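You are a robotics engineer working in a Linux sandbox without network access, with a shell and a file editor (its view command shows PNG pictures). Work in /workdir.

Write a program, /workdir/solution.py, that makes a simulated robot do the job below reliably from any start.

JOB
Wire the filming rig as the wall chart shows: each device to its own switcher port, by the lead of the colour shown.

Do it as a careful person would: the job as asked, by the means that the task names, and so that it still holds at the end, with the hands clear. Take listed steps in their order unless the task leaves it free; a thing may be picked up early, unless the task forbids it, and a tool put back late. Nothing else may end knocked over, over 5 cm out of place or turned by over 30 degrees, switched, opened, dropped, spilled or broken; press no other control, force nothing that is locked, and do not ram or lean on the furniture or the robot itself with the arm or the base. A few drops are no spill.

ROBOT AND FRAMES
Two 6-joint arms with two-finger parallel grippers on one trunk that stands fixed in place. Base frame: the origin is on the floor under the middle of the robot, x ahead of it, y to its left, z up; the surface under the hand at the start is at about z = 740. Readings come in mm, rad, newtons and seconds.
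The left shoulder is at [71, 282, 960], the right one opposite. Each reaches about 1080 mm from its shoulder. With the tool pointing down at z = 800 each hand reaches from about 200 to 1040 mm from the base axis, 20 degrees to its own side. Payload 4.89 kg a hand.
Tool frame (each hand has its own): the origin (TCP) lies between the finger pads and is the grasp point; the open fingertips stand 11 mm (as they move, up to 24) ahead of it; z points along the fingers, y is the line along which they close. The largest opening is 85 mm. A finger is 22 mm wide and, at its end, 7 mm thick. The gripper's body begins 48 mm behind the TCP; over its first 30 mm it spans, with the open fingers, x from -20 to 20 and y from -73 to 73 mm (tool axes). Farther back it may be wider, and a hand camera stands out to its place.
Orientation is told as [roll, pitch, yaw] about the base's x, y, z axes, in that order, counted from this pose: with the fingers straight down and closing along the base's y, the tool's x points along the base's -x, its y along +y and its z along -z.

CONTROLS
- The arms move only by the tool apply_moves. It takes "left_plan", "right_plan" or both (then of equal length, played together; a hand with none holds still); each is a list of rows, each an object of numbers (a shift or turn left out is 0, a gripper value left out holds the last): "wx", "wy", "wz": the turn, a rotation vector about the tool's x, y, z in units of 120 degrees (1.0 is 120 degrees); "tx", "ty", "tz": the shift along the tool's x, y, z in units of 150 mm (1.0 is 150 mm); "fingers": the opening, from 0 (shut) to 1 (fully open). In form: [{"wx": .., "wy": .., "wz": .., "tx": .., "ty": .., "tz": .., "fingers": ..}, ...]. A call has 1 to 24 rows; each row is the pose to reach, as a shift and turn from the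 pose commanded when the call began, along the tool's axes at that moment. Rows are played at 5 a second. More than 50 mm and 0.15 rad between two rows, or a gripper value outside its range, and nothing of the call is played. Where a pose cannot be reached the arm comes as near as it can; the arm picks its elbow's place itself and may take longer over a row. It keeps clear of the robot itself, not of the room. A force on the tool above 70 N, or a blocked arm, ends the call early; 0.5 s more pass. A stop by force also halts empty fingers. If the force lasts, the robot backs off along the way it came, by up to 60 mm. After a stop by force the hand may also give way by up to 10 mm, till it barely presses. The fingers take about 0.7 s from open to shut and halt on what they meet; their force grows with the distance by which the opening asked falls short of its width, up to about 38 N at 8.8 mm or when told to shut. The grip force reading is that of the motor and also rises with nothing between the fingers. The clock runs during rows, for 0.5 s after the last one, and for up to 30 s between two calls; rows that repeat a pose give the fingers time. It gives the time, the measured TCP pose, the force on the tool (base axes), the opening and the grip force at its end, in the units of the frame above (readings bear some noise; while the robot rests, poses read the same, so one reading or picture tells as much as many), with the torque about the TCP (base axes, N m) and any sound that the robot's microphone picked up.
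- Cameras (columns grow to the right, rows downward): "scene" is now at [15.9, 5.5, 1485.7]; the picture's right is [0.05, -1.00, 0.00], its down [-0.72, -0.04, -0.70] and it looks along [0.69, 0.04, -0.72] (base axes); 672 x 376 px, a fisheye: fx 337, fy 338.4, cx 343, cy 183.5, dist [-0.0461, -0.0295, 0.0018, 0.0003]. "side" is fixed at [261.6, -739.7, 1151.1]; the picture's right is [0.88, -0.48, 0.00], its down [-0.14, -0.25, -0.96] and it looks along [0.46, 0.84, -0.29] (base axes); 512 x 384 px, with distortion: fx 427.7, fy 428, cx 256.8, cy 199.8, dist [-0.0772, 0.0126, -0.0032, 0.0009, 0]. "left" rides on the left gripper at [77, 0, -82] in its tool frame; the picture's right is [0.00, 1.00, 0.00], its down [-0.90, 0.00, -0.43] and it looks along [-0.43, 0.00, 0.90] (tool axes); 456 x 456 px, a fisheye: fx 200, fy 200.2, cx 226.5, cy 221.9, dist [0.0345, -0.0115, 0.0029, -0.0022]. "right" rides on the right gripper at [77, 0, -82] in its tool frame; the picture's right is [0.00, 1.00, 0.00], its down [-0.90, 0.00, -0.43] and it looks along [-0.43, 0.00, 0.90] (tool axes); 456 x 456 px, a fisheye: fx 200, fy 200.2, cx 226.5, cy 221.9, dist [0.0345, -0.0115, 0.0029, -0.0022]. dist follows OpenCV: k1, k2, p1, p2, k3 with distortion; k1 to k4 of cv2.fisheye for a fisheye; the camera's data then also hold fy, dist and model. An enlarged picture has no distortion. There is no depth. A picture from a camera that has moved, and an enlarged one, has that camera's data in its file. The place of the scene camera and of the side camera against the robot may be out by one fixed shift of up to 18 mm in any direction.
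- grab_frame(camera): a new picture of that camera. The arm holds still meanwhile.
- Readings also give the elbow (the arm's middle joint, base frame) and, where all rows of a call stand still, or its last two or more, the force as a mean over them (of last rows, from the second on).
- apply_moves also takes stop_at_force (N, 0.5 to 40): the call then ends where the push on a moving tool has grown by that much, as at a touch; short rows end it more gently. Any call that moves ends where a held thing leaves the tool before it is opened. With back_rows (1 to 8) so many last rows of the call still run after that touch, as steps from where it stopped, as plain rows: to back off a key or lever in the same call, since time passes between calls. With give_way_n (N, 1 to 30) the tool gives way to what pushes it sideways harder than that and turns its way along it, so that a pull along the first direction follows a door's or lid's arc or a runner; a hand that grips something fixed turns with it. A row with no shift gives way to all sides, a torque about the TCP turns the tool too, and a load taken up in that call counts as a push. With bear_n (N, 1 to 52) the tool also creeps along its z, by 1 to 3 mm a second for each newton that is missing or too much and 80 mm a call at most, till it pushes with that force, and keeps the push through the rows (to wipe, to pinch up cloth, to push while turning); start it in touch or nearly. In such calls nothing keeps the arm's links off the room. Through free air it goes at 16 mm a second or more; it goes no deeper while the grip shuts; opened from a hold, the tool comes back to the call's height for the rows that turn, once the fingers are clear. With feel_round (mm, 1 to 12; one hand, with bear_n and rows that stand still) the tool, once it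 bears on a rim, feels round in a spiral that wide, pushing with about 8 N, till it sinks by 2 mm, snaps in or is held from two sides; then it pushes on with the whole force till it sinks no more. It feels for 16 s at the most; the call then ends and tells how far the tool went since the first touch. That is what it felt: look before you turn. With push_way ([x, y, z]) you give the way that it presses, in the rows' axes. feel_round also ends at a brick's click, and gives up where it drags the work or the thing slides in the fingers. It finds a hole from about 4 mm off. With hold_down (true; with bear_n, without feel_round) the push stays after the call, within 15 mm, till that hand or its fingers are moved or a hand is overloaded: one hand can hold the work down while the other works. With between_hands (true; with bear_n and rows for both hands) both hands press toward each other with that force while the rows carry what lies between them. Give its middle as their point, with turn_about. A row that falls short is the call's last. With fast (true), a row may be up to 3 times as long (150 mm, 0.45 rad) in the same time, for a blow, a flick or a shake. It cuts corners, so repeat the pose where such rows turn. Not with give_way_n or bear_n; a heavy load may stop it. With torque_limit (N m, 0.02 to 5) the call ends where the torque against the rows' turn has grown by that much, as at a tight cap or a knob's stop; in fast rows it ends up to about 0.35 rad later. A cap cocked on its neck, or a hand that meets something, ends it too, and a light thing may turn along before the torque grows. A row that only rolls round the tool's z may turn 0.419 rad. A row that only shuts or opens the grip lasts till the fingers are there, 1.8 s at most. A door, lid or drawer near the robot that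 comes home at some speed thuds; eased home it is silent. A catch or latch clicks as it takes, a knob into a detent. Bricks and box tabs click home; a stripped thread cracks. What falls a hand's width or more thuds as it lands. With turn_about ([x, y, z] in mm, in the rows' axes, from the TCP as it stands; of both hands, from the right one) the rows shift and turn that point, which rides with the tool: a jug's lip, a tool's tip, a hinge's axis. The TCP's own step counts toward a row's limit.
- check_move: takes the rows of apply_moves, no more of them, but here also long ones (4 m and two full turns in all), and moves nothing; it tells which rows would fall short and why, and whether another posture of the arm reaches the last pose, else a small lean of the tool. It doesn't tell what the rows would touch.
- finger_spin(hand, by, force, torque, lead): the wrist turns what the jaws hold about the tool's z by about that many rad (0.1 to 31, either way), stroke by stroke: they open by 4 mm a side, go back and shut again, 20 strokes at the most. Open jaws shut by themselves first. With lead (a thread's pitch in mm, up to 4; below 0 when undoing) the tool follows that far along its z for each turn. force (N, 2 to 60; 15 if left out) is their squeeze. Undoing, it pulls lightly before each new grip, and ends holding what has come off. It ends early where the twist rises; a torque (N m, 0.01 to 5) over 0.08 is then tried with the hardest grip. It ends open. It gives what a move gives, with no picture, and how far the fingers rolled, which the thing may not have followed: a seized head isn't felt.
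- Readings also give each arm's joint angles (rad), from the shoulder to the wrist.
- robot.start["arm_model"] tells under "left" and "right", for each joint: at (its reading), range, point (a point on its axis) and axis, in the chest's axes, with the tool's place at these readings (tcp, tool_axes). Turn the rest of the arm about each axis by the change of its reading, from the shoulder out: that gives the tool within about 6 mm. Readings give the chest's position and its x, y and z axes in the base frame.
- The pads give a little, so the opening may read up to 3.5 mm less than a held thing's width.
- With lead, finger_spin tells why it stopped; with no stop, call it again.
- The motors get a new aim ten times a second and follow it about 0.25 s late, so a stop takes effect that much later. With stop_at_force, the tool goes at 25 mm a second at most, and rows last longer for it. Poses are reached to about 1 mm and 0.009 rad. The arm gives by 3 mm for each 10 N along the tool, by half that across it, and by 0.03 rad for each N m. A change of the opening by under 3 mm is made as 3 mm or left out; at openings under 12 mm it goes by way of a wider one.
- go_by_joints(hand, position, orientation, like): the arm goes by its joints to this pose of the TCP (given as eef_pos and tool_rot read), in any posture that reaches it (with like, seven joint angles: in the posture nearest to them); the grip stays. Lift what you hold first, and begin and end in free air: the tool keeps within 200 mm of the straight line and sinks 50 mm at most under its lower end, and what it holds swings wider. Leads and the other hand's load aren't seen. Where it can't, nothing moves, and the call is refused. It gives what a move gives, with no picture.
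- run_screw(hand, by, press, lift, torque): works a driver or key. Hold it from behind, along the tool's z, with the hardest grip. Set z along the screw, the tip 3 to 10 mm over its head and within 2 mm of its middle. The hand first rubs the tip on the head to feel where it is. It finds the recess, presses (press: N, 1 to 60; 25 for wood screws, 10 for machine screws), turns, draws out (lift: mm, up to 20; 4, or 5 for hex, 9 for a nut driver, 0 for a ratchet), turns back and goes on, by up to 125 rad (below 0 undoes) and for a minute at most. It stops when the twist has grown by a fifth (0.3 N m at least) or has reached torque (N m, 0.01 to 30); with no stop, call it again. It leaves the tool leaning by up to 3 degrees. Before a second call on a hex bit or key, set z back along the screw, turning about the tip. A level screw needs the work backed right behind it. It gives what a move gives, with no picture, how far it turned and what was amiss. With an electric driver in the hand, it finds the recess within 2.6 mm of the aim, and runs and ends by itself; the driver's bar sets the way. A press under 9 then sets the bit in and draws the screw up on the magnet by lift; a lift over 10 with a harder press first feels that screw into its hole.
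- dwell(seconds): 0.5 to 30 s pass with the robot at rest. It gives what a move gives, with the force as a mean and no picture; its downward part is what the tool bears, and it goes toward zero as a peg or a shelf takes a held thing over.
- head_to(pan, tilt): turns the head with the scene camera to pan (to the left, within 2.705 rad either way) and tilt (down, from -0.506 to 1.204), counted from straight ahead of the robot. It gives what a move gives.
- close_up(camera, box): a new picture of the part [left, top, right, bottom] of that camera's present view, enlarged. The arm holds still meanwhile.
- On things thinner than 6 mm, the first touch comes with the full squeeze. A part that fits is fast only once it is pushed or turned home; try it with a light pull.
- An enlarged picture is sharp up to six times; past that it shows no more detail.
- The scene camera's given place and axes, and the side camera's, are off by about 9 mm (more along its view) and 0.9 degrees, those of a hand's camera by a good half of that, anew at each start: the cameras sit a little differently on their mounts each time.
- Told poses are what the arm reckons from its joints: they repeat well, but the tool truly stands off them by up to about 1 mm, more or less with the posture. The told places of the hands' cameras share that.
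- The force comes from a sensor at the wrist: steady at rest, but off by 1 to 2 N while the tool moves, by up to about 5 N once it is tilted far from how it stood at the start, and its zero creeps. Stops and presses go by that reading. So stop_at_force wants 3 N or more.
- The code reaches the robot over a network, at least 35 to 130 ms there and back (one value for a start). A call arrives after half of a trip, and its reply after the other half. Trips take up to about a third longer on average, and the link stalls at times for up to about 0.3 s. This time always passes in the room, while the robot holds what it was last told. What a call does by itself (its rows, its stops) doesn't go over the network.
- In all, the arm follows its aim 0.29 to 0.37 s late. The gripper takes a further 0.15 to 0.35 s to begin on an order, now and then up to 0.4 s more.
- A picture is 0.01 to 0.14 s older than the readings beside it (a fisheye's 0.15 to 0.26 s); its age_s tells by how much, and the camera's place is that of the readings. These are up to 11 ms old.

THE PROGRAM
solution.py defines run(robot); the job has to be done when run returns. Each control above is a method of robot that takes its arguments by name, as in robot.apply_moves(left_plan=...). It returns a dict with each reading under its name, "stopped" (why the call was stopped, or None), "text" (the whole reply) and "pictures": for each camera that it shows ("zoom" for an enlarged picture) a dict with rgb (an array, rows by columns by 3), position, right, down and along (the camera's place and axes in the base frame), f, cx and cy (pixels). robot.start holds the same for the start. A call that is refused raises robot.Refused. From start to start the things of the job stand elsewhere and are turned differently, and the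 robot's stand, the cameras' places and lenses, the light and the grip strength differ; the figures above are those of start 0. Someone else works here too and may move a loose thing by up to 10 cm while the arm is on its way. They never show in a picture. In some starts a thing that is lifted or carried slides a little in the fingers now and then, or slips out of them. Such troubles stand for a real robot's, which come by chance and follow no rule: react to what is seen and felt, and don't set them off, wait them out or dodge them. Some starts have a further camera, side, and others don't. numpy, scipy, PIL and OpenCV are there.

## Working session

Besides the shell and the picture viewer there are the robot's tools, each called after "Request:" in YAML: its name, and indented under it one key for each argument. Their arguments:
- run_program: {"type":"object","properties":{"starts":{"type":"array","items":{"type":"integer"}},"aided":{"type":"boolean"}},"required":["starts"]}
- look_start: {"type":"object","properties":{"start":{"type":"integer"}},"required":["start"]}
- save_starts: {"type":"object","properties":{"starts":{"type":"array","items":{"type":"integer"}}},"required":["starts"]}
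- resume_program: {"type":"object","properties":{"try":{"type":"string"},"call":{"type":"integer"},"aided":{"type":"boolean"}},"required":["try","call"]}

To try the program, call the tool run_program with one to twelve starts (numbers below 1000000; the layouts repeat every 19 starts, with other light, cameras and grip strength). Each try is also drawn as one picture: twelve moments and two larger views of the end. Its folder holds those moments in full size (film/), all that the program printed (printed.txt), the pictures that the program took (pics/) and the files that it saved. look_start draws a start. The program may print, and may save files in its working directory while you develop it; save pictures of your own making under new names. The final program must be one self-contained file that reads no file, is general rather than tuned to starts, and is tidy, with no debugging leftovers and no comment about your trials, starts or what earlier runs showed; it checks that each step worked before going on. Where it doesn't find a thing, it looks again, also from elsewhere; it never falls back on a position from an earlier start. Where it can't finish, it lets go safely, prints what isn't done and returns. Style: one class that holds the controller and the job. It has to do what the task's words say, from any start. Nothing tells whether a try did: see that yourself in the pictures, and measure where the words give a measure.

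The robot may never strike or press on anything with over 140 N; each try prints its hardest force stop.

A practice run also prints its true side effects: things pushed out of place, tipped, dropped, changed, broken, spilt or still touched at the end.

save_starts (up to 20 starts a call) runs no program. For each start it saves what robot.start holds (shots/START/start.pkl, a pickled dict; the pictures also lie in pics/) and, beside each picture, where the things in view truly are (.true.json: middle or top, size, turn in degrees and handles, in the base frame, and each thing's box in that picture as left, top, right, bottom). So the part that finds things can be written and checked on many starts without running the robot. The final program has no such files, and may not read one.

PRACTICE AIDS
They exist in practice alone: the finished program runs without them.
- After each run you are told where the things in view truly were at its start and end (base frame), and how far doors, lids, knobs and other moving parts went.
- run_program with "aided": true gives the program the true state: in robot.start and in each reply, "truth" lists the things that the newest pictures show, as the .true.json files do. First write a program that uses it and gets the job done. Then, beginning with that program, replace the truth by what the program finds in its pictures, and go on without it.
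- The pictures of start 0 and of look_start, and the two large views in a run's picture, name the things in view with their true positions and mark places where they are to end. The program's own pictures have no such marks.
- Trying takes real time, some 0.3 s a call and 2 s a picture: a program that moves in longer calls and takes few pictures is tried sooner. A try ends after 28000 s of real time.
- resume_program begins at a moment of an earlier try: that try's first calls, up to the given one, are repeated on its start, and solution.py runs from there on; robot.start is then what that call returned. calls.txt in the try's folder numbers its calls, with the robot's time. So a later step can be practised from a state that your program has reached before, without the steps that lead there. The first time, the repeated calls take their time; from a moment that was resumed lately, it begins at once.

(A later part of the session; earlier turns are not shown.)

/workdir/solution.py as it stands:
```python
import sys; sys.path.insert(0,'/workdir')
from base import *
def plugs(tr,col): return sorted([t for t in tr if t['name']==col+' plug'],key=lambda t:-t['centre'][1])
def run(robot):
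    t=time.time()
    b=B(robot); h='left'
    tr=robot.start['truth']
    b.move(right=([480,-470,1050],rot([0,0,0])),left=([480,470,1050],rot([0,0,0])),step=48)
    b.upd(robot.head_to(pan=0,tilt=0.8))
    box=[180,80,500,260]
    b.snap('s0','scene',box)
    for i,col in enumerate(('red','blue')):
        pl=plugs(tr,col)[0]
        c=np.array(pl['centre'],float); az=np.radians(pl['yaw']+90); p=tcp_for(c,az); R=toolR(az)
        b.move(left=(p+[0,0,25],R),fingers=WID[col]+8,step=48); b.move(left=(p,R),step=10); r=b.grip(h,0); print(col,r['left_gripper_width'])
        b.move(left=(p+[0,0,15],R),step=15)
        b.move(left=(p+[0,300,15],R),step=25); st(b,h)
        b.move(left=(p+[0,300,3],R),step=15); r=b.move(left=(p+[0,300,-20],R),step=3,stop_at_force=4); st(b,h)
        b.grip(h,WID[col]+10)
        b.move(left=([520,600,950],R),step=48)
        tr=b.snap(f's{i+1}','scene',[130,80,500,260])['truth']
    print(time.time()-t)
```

View /workdir/v/a.png

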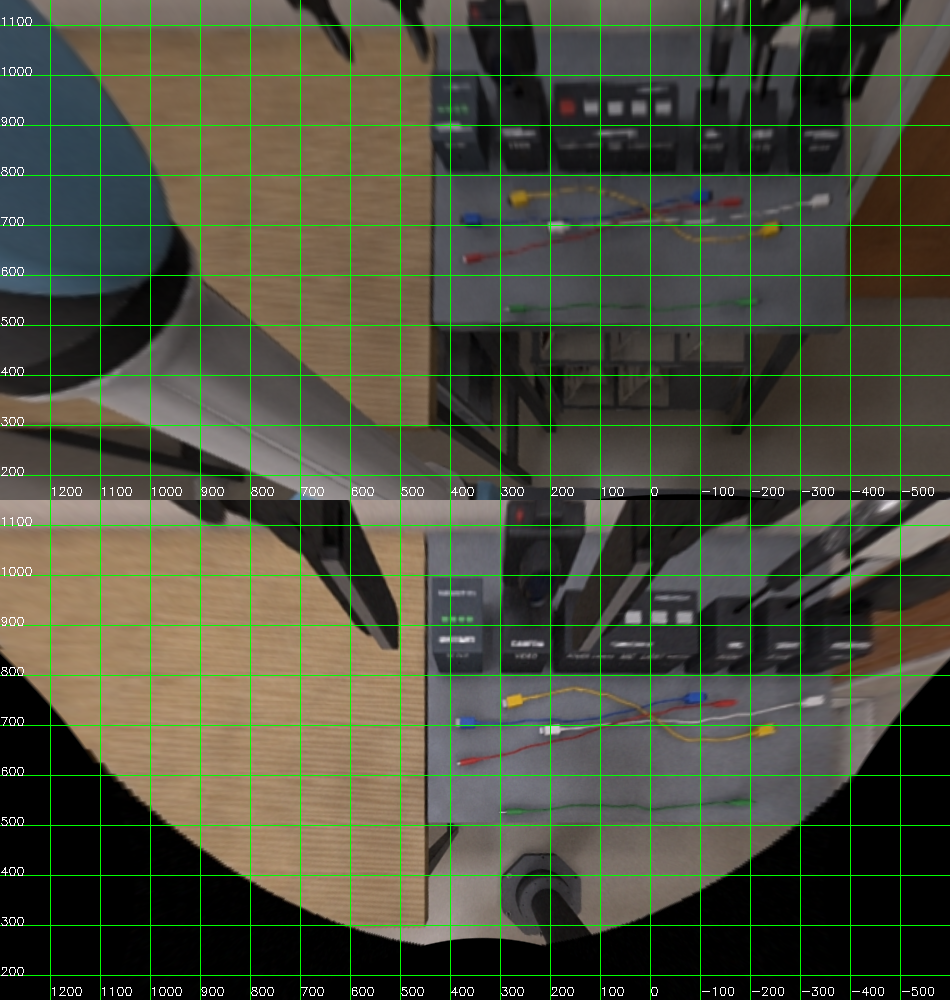

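```bash
mkdir -p /workdir/src; cd /workdir; cat > src/a_head.py <<'E'
"""Wire the filming rig as its wall chart shows.

The leads are first drawn off the bench, topmost first, and laid side by side on the side
table, so that no wired lead comes to lie over a loose one. Then they are fetched and plugged
in one by one. Every plug is aimed with the hand's camera and pushed until it snaps home.

Lengths are in mm. The rig's frame has its origin on the bench under the switcher's middle
port, x into the devices, y to the left and z up. A pose is [x, y, z, roll, pitch, yaw].
"""
from collections import namedtuple

import cv2
import numpy as np
from scipy import ndimage
from scipy.optimize import least_squares
from scipy.spatial.transform import Rotation

HANDS = ("left", "right")
COLOURS = ("red", "blue", "green", "white", "yellow")
HUES = {"red": (2, 14, 0.5), "blue": (221, 20, 0.5), "green": (125, 30, 0.33), "yellow": (46, 11, 0.68)}

# A connector: whether it is round, its port's rim (width, height), its plug's width and tip length.
Kind = namedtuple("Kind", "round rim width tip")
KINDS = (
    Kind(True, (7.2, 7.2), 12.0, 10.0),
    Kind(True, (5.2, 5.2), 12.0, 14.0),
    Kind(False, (15.9, 6.3), 20.0, 9.0),
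    Kind(False, (13.9, 6.3), 17.0, 9.0),
)
BODY, THICK, SLEEVE, CORD = 30.0, 12.0, 10.0, 4.5
PORT_HEIGHT, PORT_PITCH = 32.0, 44.0
BUTTON_SETBACK, BUTTON_HEIGHT = 59.0, 61.0
SURFACE = 740.0

TOOL_DOWN = np.diag([-1.0, 1.0, -1.0])
FULL_OPENING = 85.0
ROW_SHIFT, ROW_TURN, MAX_ROWS = 47.0, 0.14, 24

# A picture without distortion; the columns of axes are its right, down and along.
View = namedtuple("View", "rgb origin axes focal centre")
Port = namedtuple("Port", "place kind")


class Setback(Exception):
    """A step did not work."""


def vec(*values):
    return np.array(values, float)


def turn(roll=0.0, pitch=0.0, yaw=0.0):
    return Rotation.from_euler("xyz", [roll, pitch, yaw]).as_matrix()


def tool_axes(pose):
    return turn(*pose[3:]) @ TOOL_DOWN


def tool_pose(place, axes):
    return np.r_[place, Rotation.from_matrix(axes @ TOOL_DOWN).as_euler("xyz")]


def raised(pose, x=0.0, y=0.0, z=0.0):
    return pose + vec(x, y, z, 0, 0, 0)


def project(view, points):
    local = (np.asarray(points, float) - view.origin) @ view.axes
    return view.centre + view.focal * local[..., :2] / local[..., 2:]


def back_project(view, pixel, axis, level):
    """The point seen at a pixel whose coordinate on the given axis is level."""
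    ray = view.axes @ np.r_[(pixel - view.centre) / view.focal, 1.0]
    return view.origin + ray * (level - view.origin[axis]) / ray[axis]


def remounted(view, mount):
    """The view with its camera shifted and turned on its mount."""
    return view._replace(origin=view.origin + view.axes @ mount[:3],
                         axes=view.axes @ Rotation.from_rotvec(mount[3:]).as_matrix())


def grid(xs, ys, zs):
    """Points of a plane; one coordinate is a number, the other two run down and across."""
    lines = [np.atleast_1d(np.asarray(v, float)) for v in (xs, ys, zs)]
    points = np.stack(np.meshgrid(*lines, indexing="ij"), -1)
    return points[0].swapaxes(0, 1) if len(lines[0]) == 1 else points[:, :, 0]


def resample(view, points):
    """The picture's colours at a grid of points, and which of the points it shows."""
    pixels = project(view, points).astype(np.float32)
    shown = ((pixels >= 0) & (pixels <= vec(*view.rgb.shape[1::-1]) - 1)).all(-1)
    return cv2.remap(view.rgb, pixels, None, cv2.INTER_CUBIC, borderMode=cv2.BORDER_REPLICATE), shown


def corners(xs, ys, zs):
    return np.array([(x, y, z) for x in xs for y in ys for z in zs], float)


def hue_masks(rgb):
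    hue, saturation, value = cv2.split(cv2.cvtColor(rgb.astype(np.float32), cv2.COLOR_RGB2HSV))
    return {name: (abs((hue - middle + 180) % 360 - 180) < span) & (saturation > least) & (value > 28)
            for name, (middle, span, least) in HUES.items()}


def find_switcher(view):
    """Place and yaw of the switcher's middle port from its row of buttons, or None."""
    step = 2.0
    points = grid(np.arange(550, 1150, step), np.arange(-450, 550, step), BUTTON_HEIGHT)
    rgb, _ = resample(view, points)
    bright = np.log(rgb.max(2).astype(np.float32) + 20)
    offsets = grid(np.arange(-30, 31, step), np.arange(-112, 113, step), 0)
    best = (0.6, None)
    for yaw in np.radians(np.arange(-20, 21, 2)):
        x, y, _ = np.moveaxis(offsets @ turn(yaw=yaw), -1, 0)
        buttons = (abs(x) < 9) & (abs((y + PORT_PITCH / 2) % PORT_PITCH - PORT_PITCH / 2) < 11)
        scores = cv2.matchTemplate(bright, buttons.astype(np.float32), cv2.TM_CCOEFF_NORMED)
        row, column = np.unravel_index(scores.argmax(), scores.shape)
        if scores.max() > best[0]:
            middle = points[row + offsets.shape[0] // 2, column + offsets.shape[1] // 2]
            best = (scores.max(), (middle - turn(yaw=yaw) @ vec(BUTTON_SETBACK, 0, BUTTON_HEIGHT), yaw))
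    return best[1]


def read_chart(view, wall):
    """The leads' colours in the chart's columns from left to right, or None."""
    rgb, _ = resample(view, grid(wall, np.arange(400, -400, -1.5), np.arange(700, 150, -1.5)))
    bars = {}
    for name, mask in hue_masks(rgb).items():
        _, _, stats, _ = cv2.connectedComponentsWithStats(mask.astype(np.uint8))
        upright = [s for s in stats[1:] if 40 < s[3] < 150 and s[2] < 0.3 * s[3]]
        if not upright:
            return None
        left, top, width, height, _ = max(upright, key=lambda s: s[3])
        bars[name] = (left + width / 2, top + height)
    foot = int(np.median([bottom for _, bottom in bars.values()]))
    grey = rgb.max(2)
    bands, _ = ndimage.label(grey[foot + 3:foot + 45] < 0.5 * np.median(grey[foot - 40:foot]))
    if not bands.any():
        return None
    band = np.nonzero((bands == np.bincount(bands[bands > 0]).argmax()).any(0))[0]
    columns = {int(np.floor(len(COLOURS) * (x - band[0]) / len(band))): name for name, (x, _) in bars.items()}
    order = [columns.get(index, "white") for index in range(len(COLOURS))]
    return order if sorted(order) == sorted(COLOURS) else None


def match_rims(view, depth, ys, zs, kinds, step):
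    """How well a port's rim fits at each point of a stretch of front face, for each kind."""
    pad = int(10 / step)
    points = grid(depth, np.arange(ys[0] / step - pad, ys[1] / step + pad) * step,
                  np.arange(zs[0] / step - pad, zs[1] / step + pad) * step)
    rgb, _ = resample(view, points)
    grey = cv2.GaussianBlur(rgb.min(2).astype(np.float32), (0, 0), 0.8)
    ridges = cv2.morphologyEx(grey, cv2.MORPH_TOPHAT, np.ones((int(1.8 / step) | 1,) * 2))
    spread = max(0.3, 1.1 * np.linalg.norm(points.mean((0, 1)) - view.origin) / view.focal)
    scores = []
    for kind in kinds:
        half = np.array(kind.rim) / 2
        across, down = ((half + 1.8) / step).astype(int)
        y, z = np.meshgrid(np.arange(-across, across + 1) * step, np.arange(-down, down + 1) * step)
        off = np.hypot(y, z) - half[0] if kind.round else np.maximum(abs(y) - half[0], abs(z) - half[1])
        outline = np.exp(-0.5 * (off / spread) ** 2).astype(np.float32)
        window = ridges[pad - down:len(ridges) - pad + down, pad - across:ridges.shape[1] - pad + across]
        scores.append(cv2.matchTemplate(window, outline, cv2.TM_CCOEFF_NORMED))
    return np.array(scores), points[pad:-pad, pad:-pad]


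def scan_ports(view, ys, depths):
    """The ports on a stretch of the front faces, as (score, port)."""
    found = []
    for depth in depths:
        scores, points = match_rims(view, depth, ys, (PORT_HEIGHT - 5, PORT_HEIGHT + 5), KINDS, 0.2)
        peaks = (scores > 0.72) & (scores == ndimage.maximum_filter(scores, (9, 15, 15)))
        for index, row, column in zip(*np.nonzero(peaks)):
            place = back_project(view, project(view, points[row, column]), 2, PORT_HEIGHT)
            found.append((scores[index, row, column], Port(place, KINDS[index])))
    return found


def distinct_ports(found):
    """The best reading of each port, from left to right."""
    ports = []
    for _, port in sorted(found, key=lambda item: -item[0]):
        if all(abs(port.place[1] - other.place[1]) > PORT_PITCH / 2 for other in ports):
            ports.append(port)
    return sorted(ports, key=lambda port: -port.place[1])


def spot_port(view, port, reach, least=0.7):
    """The pixel at the middle of a port that lies within reach of where it is expected, or None."""
    x, y, z = port.place
    step = 0.125
    scores, points = match_rims(view, x, (y - reach, y + reach), (z - reach, z + reach), [port.kind], step)
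    score = scores[0]
    row, column = np.add(np.unravel_index(score[1:-1, 1:-1].argmax(), np.subtract(score.shape, 2)), 1)
    if score[row, column] < least:
        return None

    def vertex(a, b, c):
        return np.clip(0.5 * (a - c) / min(a - 2 * b + c, -1e-6), -1, 1) * step

    shift = vec(0, vertex(*score[row, column - 1:column + 2]), vertex(*score[row - 1:row + 2, column]))
    return project(view, points[row, column] + shift)


def fit_mount(sightings, guess):
    """A hand camera's error on its mount and a port's place, from sightings (view, pixel) of it."""
    def misfit(values):
        errors = [project(remounted(view, values[:6]), values[6:]) - pixel for view, pixel in sightings]
        return np.concatenate(errors + [values[:3] / 5, values[3:6] * 100, (values[6:] - guess) / 10])

    fit = least_squares(misfit, np.r_[np.zeros(6), guess], x_scale=[1, 1, 1, .01, .01, .01, 1, 1, 1])
    return fit.x[:6], fit.x[6:], abs(fit.fun[:-9]).max()
E
cat > src/c_class.py <<'E'


class Rigger:
    """The controller and the job."""

    def __init__(self, robot):
        self.robot = robot
        self.state = robot.start
        self.origin, self.heading = vec(0, 0, SURFACE), np.eye(3)
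        self.mount = {name: np.zeros(6) for name in HANDS + ("scene",)}
        self.lens = {name: self.lens_of(name, robot.start) for name in self.mount}
        self.ports = {}

    # Readings and moves

    def rebase(self, place, yaw):
        self.origin = self.origin + self.heading @ place
        self.heading = self.heading @ turn(yaw=yaw)

    def to_rig(self, point):
        return (np.array(point) - self.origin) @ self.heading

    def pose(self, hand):
        axes = self.heading.T @ turn(*self.state[hand + "_tool_rot"]) @ TOOL_DOWN
        return tool_pose(self.to_rig(self.state[hand + "_eef_pos"]), axes)

    def force(self, hand):
        return np.array(self.state[hand + "_force"]) @ self.heading

    def opening(self, hand):
        return self.state[hand + "_gripper_width"]

    def play(self, paths, openings=None, **options):
        """Play poses for one or both hands, as steps from where they stand; tells why they stopped."""
        plans = {}
        for hand, path in paths.items():
            start = self.pose(hand)
            axes = tool_axes(start)
            rows = []
            for pose in path:
                shift = (pose[:3] - start[:3]) @ axes / 150
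                spin = Rotation.from_matrix(axes.T @ tool_axes(pose)).as_rotvec() / np.radians(120)
                rows.append(dict(zip(("tx", "ty", "tz", "wx", "wy", "wz"), np.r_[shift, spin].tolist())))
                if openings and hand in openings:
                    rows[-1]["fingers"] = float(np.clip(openings[hand] / FULL_OPENING, 0, 1))
            plans[hand + "_plan"] = rows
        self.state = self.robot.apply_moves(**plans, **options)
        return self.state["stopped"]

    def path(self, hand, waypoints, step):
        poses, last = [], self.pose(hand)
        for pose in waypoints:
            count = max(np.linalg.norm(pose[:3] - last[:3]) / step, np.linalg.norm(pose[3:] - last[3:]) / ROW_TURN)
            poses += list(np.linspace(last, pose, max(int(np.ceil(count)), 1) + 1)[1:])
            last = pose
        return poses

    def move_both(self, routes, step=ROW_SHIFT - 8, rest=0, openings=None, **options):
        """Take hands through their waypoints together and rest for some rows at the end."""
        paths = {hand: self.path(hand, waypoints, step) for hand, waypoints in routes.items()}
        count = max(map(len, paths.values())) + rest
        paths = {hand: path + path[-1:] * (count - len(path)) for hand, path in paths.items()}
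        size = int(np.ceil(count / np.ceil(count / MAX_ROWS)))
        for first in range(0, count, size):
            parts = {hand: path[first:first + size] for hand, path in paths.items()}
            stopped = self.play(parts, openings, **options)
            if stopped:
                return stopped
        return None

    def move(self, hand, *waypoints, opening=None, **options):
        openings = None if opening is None else {hand: opening}
        return self.move_both({hand: waypoints}, openings=openings, **options)

    def grip(self, hand, opening):
        self.play({hand: [self.pose(hand)]}, {hand: opening})
        return self.opening(hand)

    # Pictures

    def lens_of(self, camera, reply):
        """A camera's data, with its place and axes told against what carries it."""
        data = reply["pictures"][camera]
        place, axes = self.carrier(camera)
        view = np.column_stack([data["right"], data["down"], data["along"]])
        return dict(data, place=(data["position"] - place) @ axes, axes=axes.T @ view)

    def carrier(self, camera):
        if camera == "scene":
            return np.zeros(3), np.eye(3)
        return np.array(self.state[camera + "_eef_pos"]), turn(*self.state[camera + "_tool_rot"]) @ TOOL_DOWN

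    def zoom(self, camera, points):
        """An enlarged picture that shows the points, with its camera's place as told."""
        lens = self.lens[camera]
        place, axes = self.carrier(camera)
        local = ((self.origin + points @ self.heading.T - place) @ axes - lens["place"]) @ lens["axes"]
        radius = np.maximum(np.hypot(local[:, 0], local[:, 1]), 1e-6)
        angle = np.arctan2(radius, local[:, 2])
        angle *= np.polyval(np.r_[lens["dist"][3::-1], 1], angle ** 2)
        pixels = vec(lens["cx"], lens["cy"]) + lens["f"] * local[:, :2] * (angle / radius)[:, None]
        size = vec(*lens["rgb"].shape[1::-1])
        low = np.clip(pixels.min(0), 0, size - 40)
        high = np.clip(pixels.max(0), low + 40, size)
        data = self.robot.close_up(camera=camera, box=[int(v) for v in np.r_[low, high]])["pictures"]["zoom"]
        axes = self.heading.T @ np.column_stack([data["right"], data["down"], data["along"]])
        return View(np.ascontiguousarray(data["rgb"]), self.to_rig(data["position"]), axes, data["f"],
                    vec(data["cx"], data["cy"]))

    def look(self, camera, points):
        return remounted(self.zoom(camera, points), self.mount[camera])

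    def turn_head(self, pan, tilt):
        self.state = self.robot.head_to(pan=pan, tilt=tilt)
        self.lens["scene"] = self.lens_of("scene", self.robot.grab_frame(camera="scene"))

    # Getting to know the rig

    def rest_pose(self, hand):
        """A pose beside the bench, clear of the other arm and of the head's view."""
        place = self.to_rig(vec(470, 520 if hand == "left" else -520, SURFACE + 290))
        return np.r_[place, 0, 0, 0]

    def find_rig(self):
        """Find the switcher with the head's camera and read the chart above it."""
        self.move_both({hand: [self.rest_pose(hand)] for hand in HANDS}, openings=dict.fromkeys(HANDS, FULL_OPENING))
        looks = ((0.0, 0.55), (0.25, 0.65), (-0.25, 0.65), (0.0, 0.35))
        for pan, tilt in looks:
            self.turn_head(pan, tilt)
            found = find_switcher(self.look("scene", corners((650, 1050), (-380, 480), (BUTTON_HEIGHT,))))
            if found:
                break
        else:
            raise Setback("the switcher was not found")
        self.rebase(*found)
        wall = 290.0
        for pan, tilt in looks:
            colours = read_chart(self.look("scene", corners((wall,), (-380, 380), (180, 680))), wall)
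            if colours:
                return colours
            self.turn_head(pan, tilt - 0.2)
        raise Setback("the chart could not be read")

    def survey_ports(self, colours):
        """Find all ports and pair each device's with the switcher's, in the chart's order."""
        for back, lean in ((0, 0.5), (25, 0.6), (-15, 0.45)):
            stance = vec(-92 - back, 0, 135, 0, -lean, 0)
            self.move_both({"left": [stance], "right": [raised(stance, y=-300)]}, rest=1)
            row = self.scan("left", (-130, 130), np.arange(-42, 43, 7))
            if len(row) == len(colours):
                break
        else:
            raise Setback("the switcher's ports were not found")
        across = row[0].place - row[-1].place
        self.rebase(np.mean([port.place for port in row], 0) * vec(1, 1, 0), np.arctan2(-across[0], across[1]))
        for back, lean in ((0, 0.5), (25, 0.6), (-15, 0.45)):
            stance = vec(-80 - back, 0, 125, 0, -lean, 0)
            self.move_both({"left": [raised(stance, y=130)], "right": [raised(stance, y=-290)]}, rest=1)
            views = {"left": self.strips("left", (-115, 370)), "right": self.strips("right", (-450, -125))}
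            ports = self.ports_in(views, np.arange(-18, 19, 6))
            if len(ports) == 2 * len(colours):
                break
        else:
            raise Setback("not all ports were found")
        self.calibrate({"left": ports[2], "right": ports[-2]})
        ports = self.ports_in(views, np.arange(-12, 13, 6))
        slope, offset = np.polyfit([port.place[1] for port in ports], [port.place[0] for port in ports], 1)
        self.rebase(vec(offset, 0, 0), -np.arctan(slope))
        ports = [Port((port.place - vec(offset, 0, 0)) @ turn(yaw=-np.arctan(slope)), port.kind) for port in ports]
        own = [port for port in ports if abs(port.place[1]) < 2.5 * PORT_PITCH]
        devices = [port for port in ports if abs(port.place[1]) >= 2.5 * PORT_PITCH]
        if len(own) != len(colours) or [port.kind for port in own] != [port.kind for port in devices]:
            raise Setback("the devices' ports do not match the switcher's")
        self.ports = {colour: sorted(pair, key=lambda port: -port.place[1])
                      for colour, pair in zip(colours, zip(own, devices))}

    def strips(self, hand, ys):
        """Enlarged pictures of a stretch of the front faces, as (view, stretch)."""
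        cuts = np.linspace(*ys, int(np.ceil((ys[1] - ys[0]) / 130)) + 1)
        return [(self.zoom(hand, corners((-20, 20), (a - 18, b + 18), (PORT_HEIGHT,))), (a - 3, b + 3))
                for a, b in zip(cuts, cuts[1:])]

    def ports_in(self, views, depths):
        return distinct_ports([item for hand, strips in views.items() for view, ys in strips
                               for item in scan_ports(remounted(view, self.mount[hand]), ys, depths)])

    def scan(self, hand, ys, depths):
        return self.ports_in({hand: self.strips(hand, ys)}, depths)

    def calibrate(self, targets):
        """Measure how the hands' cameras sit on their mounts by looking at a port from all round."""
        stances = ((-75, 0, 35, 0, -0.5, 0), (-65, 40, 50, 0, -0.2, -0.7), (-70, 0, 60, 0.35, -0.2, 0),
                   (-60, 0, 45, 0, 0, 0), (-70, 0, 60, -0.35, -0.2, 0), (-65, -40, 50, 0, -0.2, 0.7),
                   (-110, 0, 55, 0, -0.2, 0), (-75, 0, 70, 0, 0.1, 0))
        sightings = {hand: [] for hand in targets}
        misfits = dict.fromkeys(targets, np.inf)
        for stance in stances:
            self.move_both({hand: [raised(vec(*stance), *port.place)] for hand, port in targets.items()}, rest=2)
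            for hand, port in targets.items():
                view = self.zoom(hand, port.place + corners((0,), (-30, 30), (-20, 20)))
                pixel = spot_port(remounted(view, self.mount[hand]), port, 11)
                if pixel is not None:
                    sightings[hand].append((view, pixel))
                    self.mount[hand], place, misfits[hand] = fit_mount(sightings[hand], port.place)
                    targets[hand] = port._replace(place=place)
                dbg("calib", hand, pixel, self.mount[hand], targets[hand].place, misfits[hand])
        if min(map(len, sightings.values())) < 5 or max(misfits.values()) > 4:
            raise Setback("the hands' cameras could not be calibrated")
E
cat > src/z_dev.py <<'E'


import pickle, time, os
np.set_printoptions(precision=3, suppress=True, linewidth=200)
_R = []
def dbg(*a):
    print("[%d %.0fs]" % (_R[0].n, _R[0].t) if _R else "", *[np.round(x, 3) if isinstance(x, (float, np.floating)) else x for x in a], flush=True)
def keep(name, obj):
    os.makedirs("keep", exist_ok=True)
    pickle.dump(plain(obj), open("keep/%03d_%s.pkl" % (_R[0].n, name), "wb"))
def plain(o):
    if isinstance(o, dict): return {k: plain(v) for k, v in o.items()}
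    if isinstance(o, (list, tuple)): return [plain(v) for v in o]
    return o
class Rec:
    def __init__(s, robot):
        s.r = robot; s.start = robot.start; s.Refused = robot.Refused; s.n = 0; s.t = 0; _R.append(s)
        s.f = open("log.pkl", "wb"); pickle.dump(("start", {}, robot.start), s.f); s.truth = robot.start.get("truth")
    def __getattr__(s, name):
        def call(**kw):
            r = getattr(s.r, name)(**kw); s.n += 1; s.t = r.get("time_s", s.t); s.truth = r.get("truth", s.truth)
            pickle.dump((name, kw, r), s.f); s.f.flush()
            if r.get("stopped") or r.get("heard"): dbg("  >", name, (r.get("stopped") or "")[:110], r.get("heard") or "")
            return r
        return call
E
cat > src/x_exp.py <<'E'
def run(robot):
    t=time.time()
    g=Rigger(Rec(robot)); 
    cols=g.find_rig(); dbg(cols,g.origin,g.heading[1,0])
    g.survey_ports(cols); dbg('RIG',g.origin,g.heading[1,0])
    for c,p in g.ports.items(): dbg(c,p[0].place,p[1].place,KINDS.index(p[0].kind))
    g.move_both({'left':[vec(-110,130,200,0,0,0),vec(-110,-30,340,0,0,0)],'right':[raised(g.pose('right'),z=80),g.rest_pose('right')]},rest=1)
    keep('over',[g.look('left',corners((-330,0),(a,a+320),(0,))) for a in(-470,-160,150)]+[g.origin,g.heading])
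    for t_ in robot.start['truth']:
        if 'plug' in t_['name'] and t_['centre'][1]>g.origin[1]-30:
            c=g.to_rig(t_['centre']); az=np.radians(t_['yaw']+90)-g.heading[1,0]; d=vec(np.cos(az),np.sin(az),0)
            if c[0]>-75: continue
            g.move('left',np.r_[c-d*15+vec(0,0,70),0,-.21,az],rest=2,opening=60)
            keep('hover',[t_['name'],c,az,g.look('left',c+corners((-40,40),(-40,40),(0,)))])
    dbg(time.time()-t)
E
cat src/a_head.py src/c_class.py src/z_dev.py src/x_exp.py > solution.py
```

```text
(no output)
```

Request:
run_program:
  starts: [1,7]
  aided: true

```text
start 1: the program crashed; ended at 13 s after 14 calls; force stops 0; side effects: none; picture: runs/008_start1/film.png
truly, at the start (base frame, mm): red lead middle [695.0, 9.0, 744.0]; red plug middle [729.0, 266.0, 746.0], turned -11.0 degrees; red plug middle [658.0, -246.0, 746.0], turned -176.0 degrees; blue lead middle [786.0, -14.0, 743.0]; blue plug middle [752.0, 211.0, 746.0], turned 8.0 degrees; blue plug middle [824.0, -238.0, 748.0], turned -168.0 degrees; green lead middle [594.0, 36.0, 743.0]; green plug middle [585.0, 266.0, 746.0], turned 2.0 degrees; green plug middle [603.0, -193.0, 746.0], turned -178.0 degrees; white lead middle [820.0, -86.0, 743.0]; white plug middle [823.0, 177.0, 746.0], turned -1.0 degrees; white plug middle [817.0, -348.0, 746.0], turned 179.0 degrees; yellow lead middle [672.0, -137.0, 743.0]; yellow plug middle [648.0, 125.0, 746.0], turned 5.0 degrees; yellow plug middle [697.0, -398.0, 746.0], turned -175.0 degrees
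truly, at the end (base frame, mm): red lead middle [695.0, 9.0, 744.0]; red plug middle [729.0, 266.0, 746.0], turned -11.0 degrees; red plug middle [658.0, -246.0, 746.0], turned -176.0 degrees; blue lead middle [786.0, -14.0, 743.0]; blue plug middle [752.0, 211.0, 746.0], turned 8.0 degrees; blue plug middle [824.0, -238.0, 748.0], turned -168.0 degrees; green lead middle [594.0, 36.0, 743.0]; green plug middle [585.0, 266.0, 746.0], turned 2.0 degrees; green plug middle [603.0, -193.0, 746.0], turned -178.0 degrees; white lead middle [820.0, -86.0, 743.0]; white plug middle [823.0, 177.0, 746.0], turned -1.0 degrees; white plug middle [817.0, -348.0, 746.0], turned 179.0 degrees; yellow lead middle [672.0, -137.0, 743.0]; yellow plug middle [648.0, 125.0, 746.0], turned 5.0 degrees; yellow plug middle [697.0, -398.0, 746.0], turned -175.0 degrees
[5 4s] ['red', 'blue', 'green', 'white', 'yellow'] [847. -10. 740.] 0.0
Traceback (most recent call last):
  File "solution.py", line 454, in run
    g.survey_ports(cols); dbg('RIG',g.origin,g.heading[1,0])
    ~~~~~~~~~~~~~~^^^^^^
  File "solution.py", line 369, in survey_ports
    raise Setback("the switcher's ports were not found")
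<run_path>.Setback: the switcher's ports were not found

start 7: the program crashed; ended at 12 s after 14 calls; force stops 0; side effects: none; picture: runs/008_start7/film.png
truly, at the start (base frame, mm): red lead middle [615.0, 19.0, 743.0]; red plug middle [634.0, 279.0, 746.0], turned -9.0 degrees; red plug middle [584.0, -240.0, 746.0], turned 174.0 degrees; blue lead middle [665.0, 223.0, 743.0]; blue plug middle [637.0, 446.0, 746.0], turned 9.0 degrees; blue plug middle [670.0, -3.0, 746.0], turned -176.0 degrees; green lead middle [453.0, 7.0, 744.0]; green plug middle [436.0, 236.0, 746.0], turned 6.0 degrees; green plug middle [482.0, -220.0, 746.0], turned -173.0 degrees; white lead middle [621.0, 121.0, 744.0]; white plug middle [680.0, 376.0, 746.0], turned -9.0 degrees; white plug middle [570.0, -135.0, 746.0], turned 169.0 degrees; yellow lead middle [465.0, 20.0, 743.0]; yellow plug middle [489.0, 280.0, 746.0], turned -6.0 degrees; yellow plug middle [446.0, -240.0, 746.0], turned -176.0 degrees
truly, at the end (base frame, mm): red lead middle [615.0, 19.0, 743.0]; red plug middle [634.0, 279.0, 746.0], turned -9.0 degrees; red plug middle [584.0, -240.0, 746.0], turned 174.0 degrees; blue lead middle [665.0, 223.0, 743.0]; blue plug middle [637.0, 446.0, 746.0], turned 9.0 degrees; blue plug middle [670.0, -3.0, 746.0], turned -176.0 degrees; green lead middle [453.0, 7.0, 744.0]; green plug middle [436.0, 236.0, 746.0], turned 6.0 degrees; green plug middle [482.0, -220.0, 746.0], turned -173.0 degrees; white lead middle [621.0, 121.0, 744.0]; white plug middle [680.0, 376.0, 746.0], turned -9.0 degrees; white plug middle [570.0, -135.0, 746.0], turned 169.0 degrees; yellow lead middle [465.0, 20.0, 743.0]; yellow plug middle [489.0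, 280.0, 746.0], turned -6.0 degrees; yellow plug middle [446.0, -240.0, 746.0], turned -176.0 degrees
[5 4s] ['red', 'blue', 'green', 'white', 'yellow'] [719. 110. 740.] 0.0
Traceback (most recent call last):
  File "solution.py", line 454, in run
    g.survey_ports(cols); dbg('RIG',g.origin,g.heading[1,0])
    ~~~~~~~~~~~~~~^^^^^^
  File "solution.py", line 369, in survey_ports
    raise Setback("the switcher's ports were not found")
<run_path>.Setback: the switcher's ports were not found
```

```bash
cd /workdir && cat src/a_head.py
```

```text
"""Wire the filming rig as its wall chart shows.

The leads are first drawn off the bench, topmost first, and laid side by side on the side
table, so that no wired lead comes to lie over a loose one. Then they are fetched and plugged
in one by one. Every plug is aimed with the hand's camera and pushed until it snaps home.

Lengths are in mm. The rig's frame has its origin on the bench under the switcher's middle
port, x into the devices, y to the left and z up. A pose is [x, y, z, roll, pitch, yaw].
"""
from collections import namedtuple

import cv2
import numpy as np
from scipy import ndimage
from scipy.optimize import least_squares
from scipy.spatial.transform import Rotation

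HANDS = ("left", "right")
COLOURS = ("red", "blue", "green", "white", "yellow")
HUES = {"red": (2, 14, 0.5), "blue": (221, 20, 0.5), "green": (125, 30, 0.33), "yellow": (46, 11, 0.68)}

# A connector: whether it is round, its port's rim (width, height), its plug's width and tip length.
Kind = namedtuple("Kind", "round rim width tip")
KINDS = (
    Kind(True, (7.2, 7.2), 12.0, 10.0),
    Kind(True, (5.2, 5.2), 12.0, 14.0),
    Kind(False, (15.9, 6.3), 20.0, 9.0),
    Kind(False, (13.9, 6.3), 17.0, 9.0),
)
BODY, THICK, SLEEVE, CORD = 30.0, 12.0, 10.0, 4.5
PORT_HEIGHT, PORT_PITCH = 32.0, 44.0
BUTTON_SETBACK, BUTTON_HEIGHT = 59.0, 61.0
SURFACE = 740.0

TOOL_DOWN = np.diag([-1.0, 1.0, -1.0])
FULL_OPENING = 85.0
ROW_SHIFT, ROW_TURN, MAX_ROWS = 47.0, 0.14, 24

# A picture without distortion; the columns of axes are its right, down and along.
View = namedtuple("View", "rgb origin axes focal centre")
Port = namedtuple("Port", "place kind")


class Setback(Exception):
    """A step did not work."""


def vec(*values):
    return np.array(values, float)


def turn(roll=0.0, pitch=0.0, yaw=0.0):
    return Rotation.from_euler("xyz", [roll, pitch, yaw]).as_matrix()


def tool_axes(pose):
    return turn(*pose[3:]) @ TOOL_DOWN


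def tool_pose(place, axes):
    return np.r_[place, Rotation.from_matrix(axes @ TOOL_DOWN).as_euler("xyz")]


def raised(pose, x=0.0, y=0.0, z=0.0):
    return pose + vec(x, y, z, 0, 0, 0)


def project(view, points):
    local = (np.asarray(points, float) - view.origin) @ view.axes
    return view.centre + view.focal * local[..., :2] / local[..., 2:]


def back_project(view, pixel, axis, level):
    """The point seen at a pixel whose coordinate on the given axis is level."""
    ray = view.axes @ np.r_[(pixel - view.centre) / view.focal, 1.0]
    return view.origin + ray * (level - view.origin[axis]) / ray[axis]


def remounted(view, mount):
    """The view with its camera shifted and turned on its mount."""
    return view._replace(origin=view.origin + view.axes @ mount[:3],
                         axes=view.axes @ Rotation.from_rotvec(mount[3:]).as_matrix())


def grid(xs, ys, zs):
    """Points of a plane; one coordinate is a number, the other two run down and across."""
    lines = [np.atleast_1d(np.asarray(v, float)) for v in (xs, ys, zs)]
    points = np.stack(np.meshgrid(*lines, indexing="ij"), -1)
    return points[0].swapaxes(0, 1) if len(lines[0]) == 1 else points[:, :, 0]


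def resample(view, points):
    """The picture's colours at a grid of points, and which of the points it shows."""
    pixels = project(view, points).astype(np.float32)
    shown = ((pixels >= 0) & (pixels <= vec(*view.rgb.shape[1::-1]) - 1)).all(-1)
    return cv2.remap(view.rgb, pixels, None, cv2.INTER_CUBIC, borderMode=cv2.BORDER_REPLICATE), shown


def corners(xs, ys, zs):
    return np.array([(x, y, z) for x in xs for y in ys for z in zs], float)


def hue_masks(rgb):
    hue, saturation, value = cv2.split(cv2.cvtColor(rgb.astype(np.float32), cv2.COLOR_RGB2HSV))
    return {name: (abs((hue - middle + 180) % 360 - 180) < span) & (saturation > least) & (value > 28)
            for name, (middle, span, least) in HUES.items()}


def find_switcher(view):
    """Place and yaw of the switcher's middle port from its row of buttons, or None."""
    step = 2.0
    points = grid(np.arange(550, 1150, step), np.arange(-450, 550, step), BUTTON_HEIGHT)
    rgb, _ = resample(view, points)
    bright = np.log(rgb.max(2).astype(np.float32) + 20)
    offsets = grid(np.arange(-30, 31, step), np.arange(-112, 113, step), 0)
    best = (0.6, None)
    for yaw in np.radians(np.arange(-20, 21, 2)):
        x, y, _ = np.moveaxis(offsets @ turn(yaw=yaw), -1, 0)
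        buttons = (abs(x) < 9) & (abs((y + PORT_PITCH / 2) % PORT_PITCH - PORT_PITCH / 2) < 11)
        scores = cv2.matchTemplate(bright, buttons.astype(np.float32), cv2.TM_CCOEFF_NORMED)
        row, column = np.unravel_index(scores.argmax(), scores.shape)
        if scores.max() > best[0]:
            middle = points[row + offsets.shape[0] // 2, column + offsets.shape[1] // 2]
            best = (scores.max(), (middle - turn(yaw=yaw) @ vec(BUTTON_SETBACK, 0, BUTTON_HEIGHT), yaw))
    return best[1]


def read_chart(view, wall):
    """The leads' colours in the chart's columns from left to right, or None."""
    rgb, _ = resample(view, grid(wall, np.arange(400, -400, -1.5), np.arange(700, 150, -1.5)))
    bars = {}
    for name, mask in hue_masks(rgb).items():
        _, _, stats, _ = cv2.connectedComponentsWithStats(mask.astype(np.uint8))
        upright = [s for s in stats[1:] if 40 < s[3] < 150 and s[2] < 0.3 * s[3]]
        if not upright:
            return None
        left, top, width, height, _ = max(upright, key=lambda s: s[3])
        bars[name] = (left + width / 2, top + height)
    foot = int(np.median([bottom for _, bottom in bars.values()]))
    grey = rgb.max(2)
    bands, _ = ndimage.label(grey[foot + 3:foot + 45] < 0.5 * np.median(grey[foot - 40:foot]))
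    if not bands.any():
        return None
    band = np.nonzero((bands == np.bincount(bands[bands > 0]).argmax()).any(0))[0]
    columns = {int(np.floor(len(COLOURS) * (x - band[0]) / len(band))): name for name, (x, _) in bars.items()}
    order = [columns.get(index, "white") for index in range(len(COLOURS))]
    return order if sorted(order) == sorted(COLOURS) else None


def match_rims(view, depth, ys, zs, kinds, step):
    """How well a port's rim fits at each point of a stretch of front face, for each kind."""
    pad = int(10 / step)
    points = grid(depth, np.arange(ys[0] / step - pad, ys[1] / step + pad) * step,
                  np.arange(zs[0] / step - pad, zs[1] / step + pad) * step)
    rgb, _ = resample(view, points)
    grey = cv2.GaussianBlur(rgb.min(2).astype(np.float32), (0, 0), 0.8)
    ridges = cv2.morphologyEx(grey, cv2.MORPH_TOPHAT, np.ones((int(1.8 / step) | 1,) * 2))
    spread = max(0.3, 1.1 * np.linalg.norm(points.mean((0, 1)) - view.origin) / view.focal)
    scores = []
    for kind in kinds:
        half = np.array(kind.rim) / 2
        across, down = ((half + 1.8) / step).astype(int)
        y, z = np.meshgrid(np.arange(-across, across + 1) * step, np.arange(-down, down + 1) * step)
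        off = np.hypot(y, z) - half[0] if kind.round else np.maximum(abs(y) - half[0], abs(z) - half[1])
        outline = np.exp(-0.5 * (off / spread) ** 2).astype(np.float32)
        window = ridges[pad - down:len(ridges) - pad + down, pad - across:ridges.shape[1] - pad + across]
        scores.append(cv2.matchTemplate(window, outline, cv2.TM_CCOEFF_NORMED))
    return np.array(scores), points[pad:-pad, pad:-pad]


def scan_ports(view, ys, depths):
    """The ports on a stretch of the front faces, as (score, port)."""
    found = []
    for depth in depths:
        scores, points = match_rims(view, depth, ys, (PORT_HEIGHT - 5, PORT_HEIGHT + 5), KINDS, 0.2)
        peaks = (scores > 0.72) & (scores == ndimage.maximum_filter(scores, (9, 15, 15)))
        for index, row, column in zip(*np.nonzero(peaks)):
            place = back_project(view, project(view, points[row, column]), 2, PORT_HEIGHT)
            found.append((scores[index, row, column], Port(place, KINDS[index])))
    return found


def distinct_ports(found):
    """The best reading of each port, from left to right."""
    ports = []
    for _, port in sorted(found, key=lambda item: -item[0]):
        if all(abs(port.place[1] - other.place[1]) > PORT_PITCH / 2 for other in ports):
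            ports.append(port)
    return sorted(ports, key=lambda port: -port.place[1])


def spot_port(view, port, reach, least=0.7):
    """The pixel at the middle of a port that lies within reach of where it is expected, or None."""
    x, y, z = port.place
    step = 0.125
    scores, points = match_rims(view, x, (y - reach, y + reach), (z - reach, z + reach), [port.kind], step)
    score = scores[0]
    row, column = np.add(np.unravel_index(score[1:-1, 1:-1].argmax(), np.subtract(score.shape, 2)), 1)
    if score[row, column] < least:
        return None

    def vertex(a, b, c):
        return np.clip(0.5 * (a - c) / min(a - 2 * b + c, -1e-6), -1, 1) * step

    shift = vec(0, vertex(*score[row, column - 1:column + 2]), vertex(*score[row - 1:row + 2, column]))
    return project(view, points[row, column] + shift)


def fit_mount(sightings, guess):
    """A hand camera's error on its mount and a port's place, from sightings (view, pixel) of it."""
    def misfit(values):
        errors = [project(remounted(view, values[:6]), values[6:]) - pixel for view, pixel in sightings]
        return np.concatenate(errors + [values[:3] / 5, values[3:6] * 100, (values[6:] - guess) / 10])

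    fit = least_squares(misfit, np.r_[np.zeros(6), guess], x_scale=[1, 1, 1, .01, .01, .01, 1, 1, 1])
    return fit.x[:6], fit.x[6:], abs(fit.fun[:-9]).max()
```

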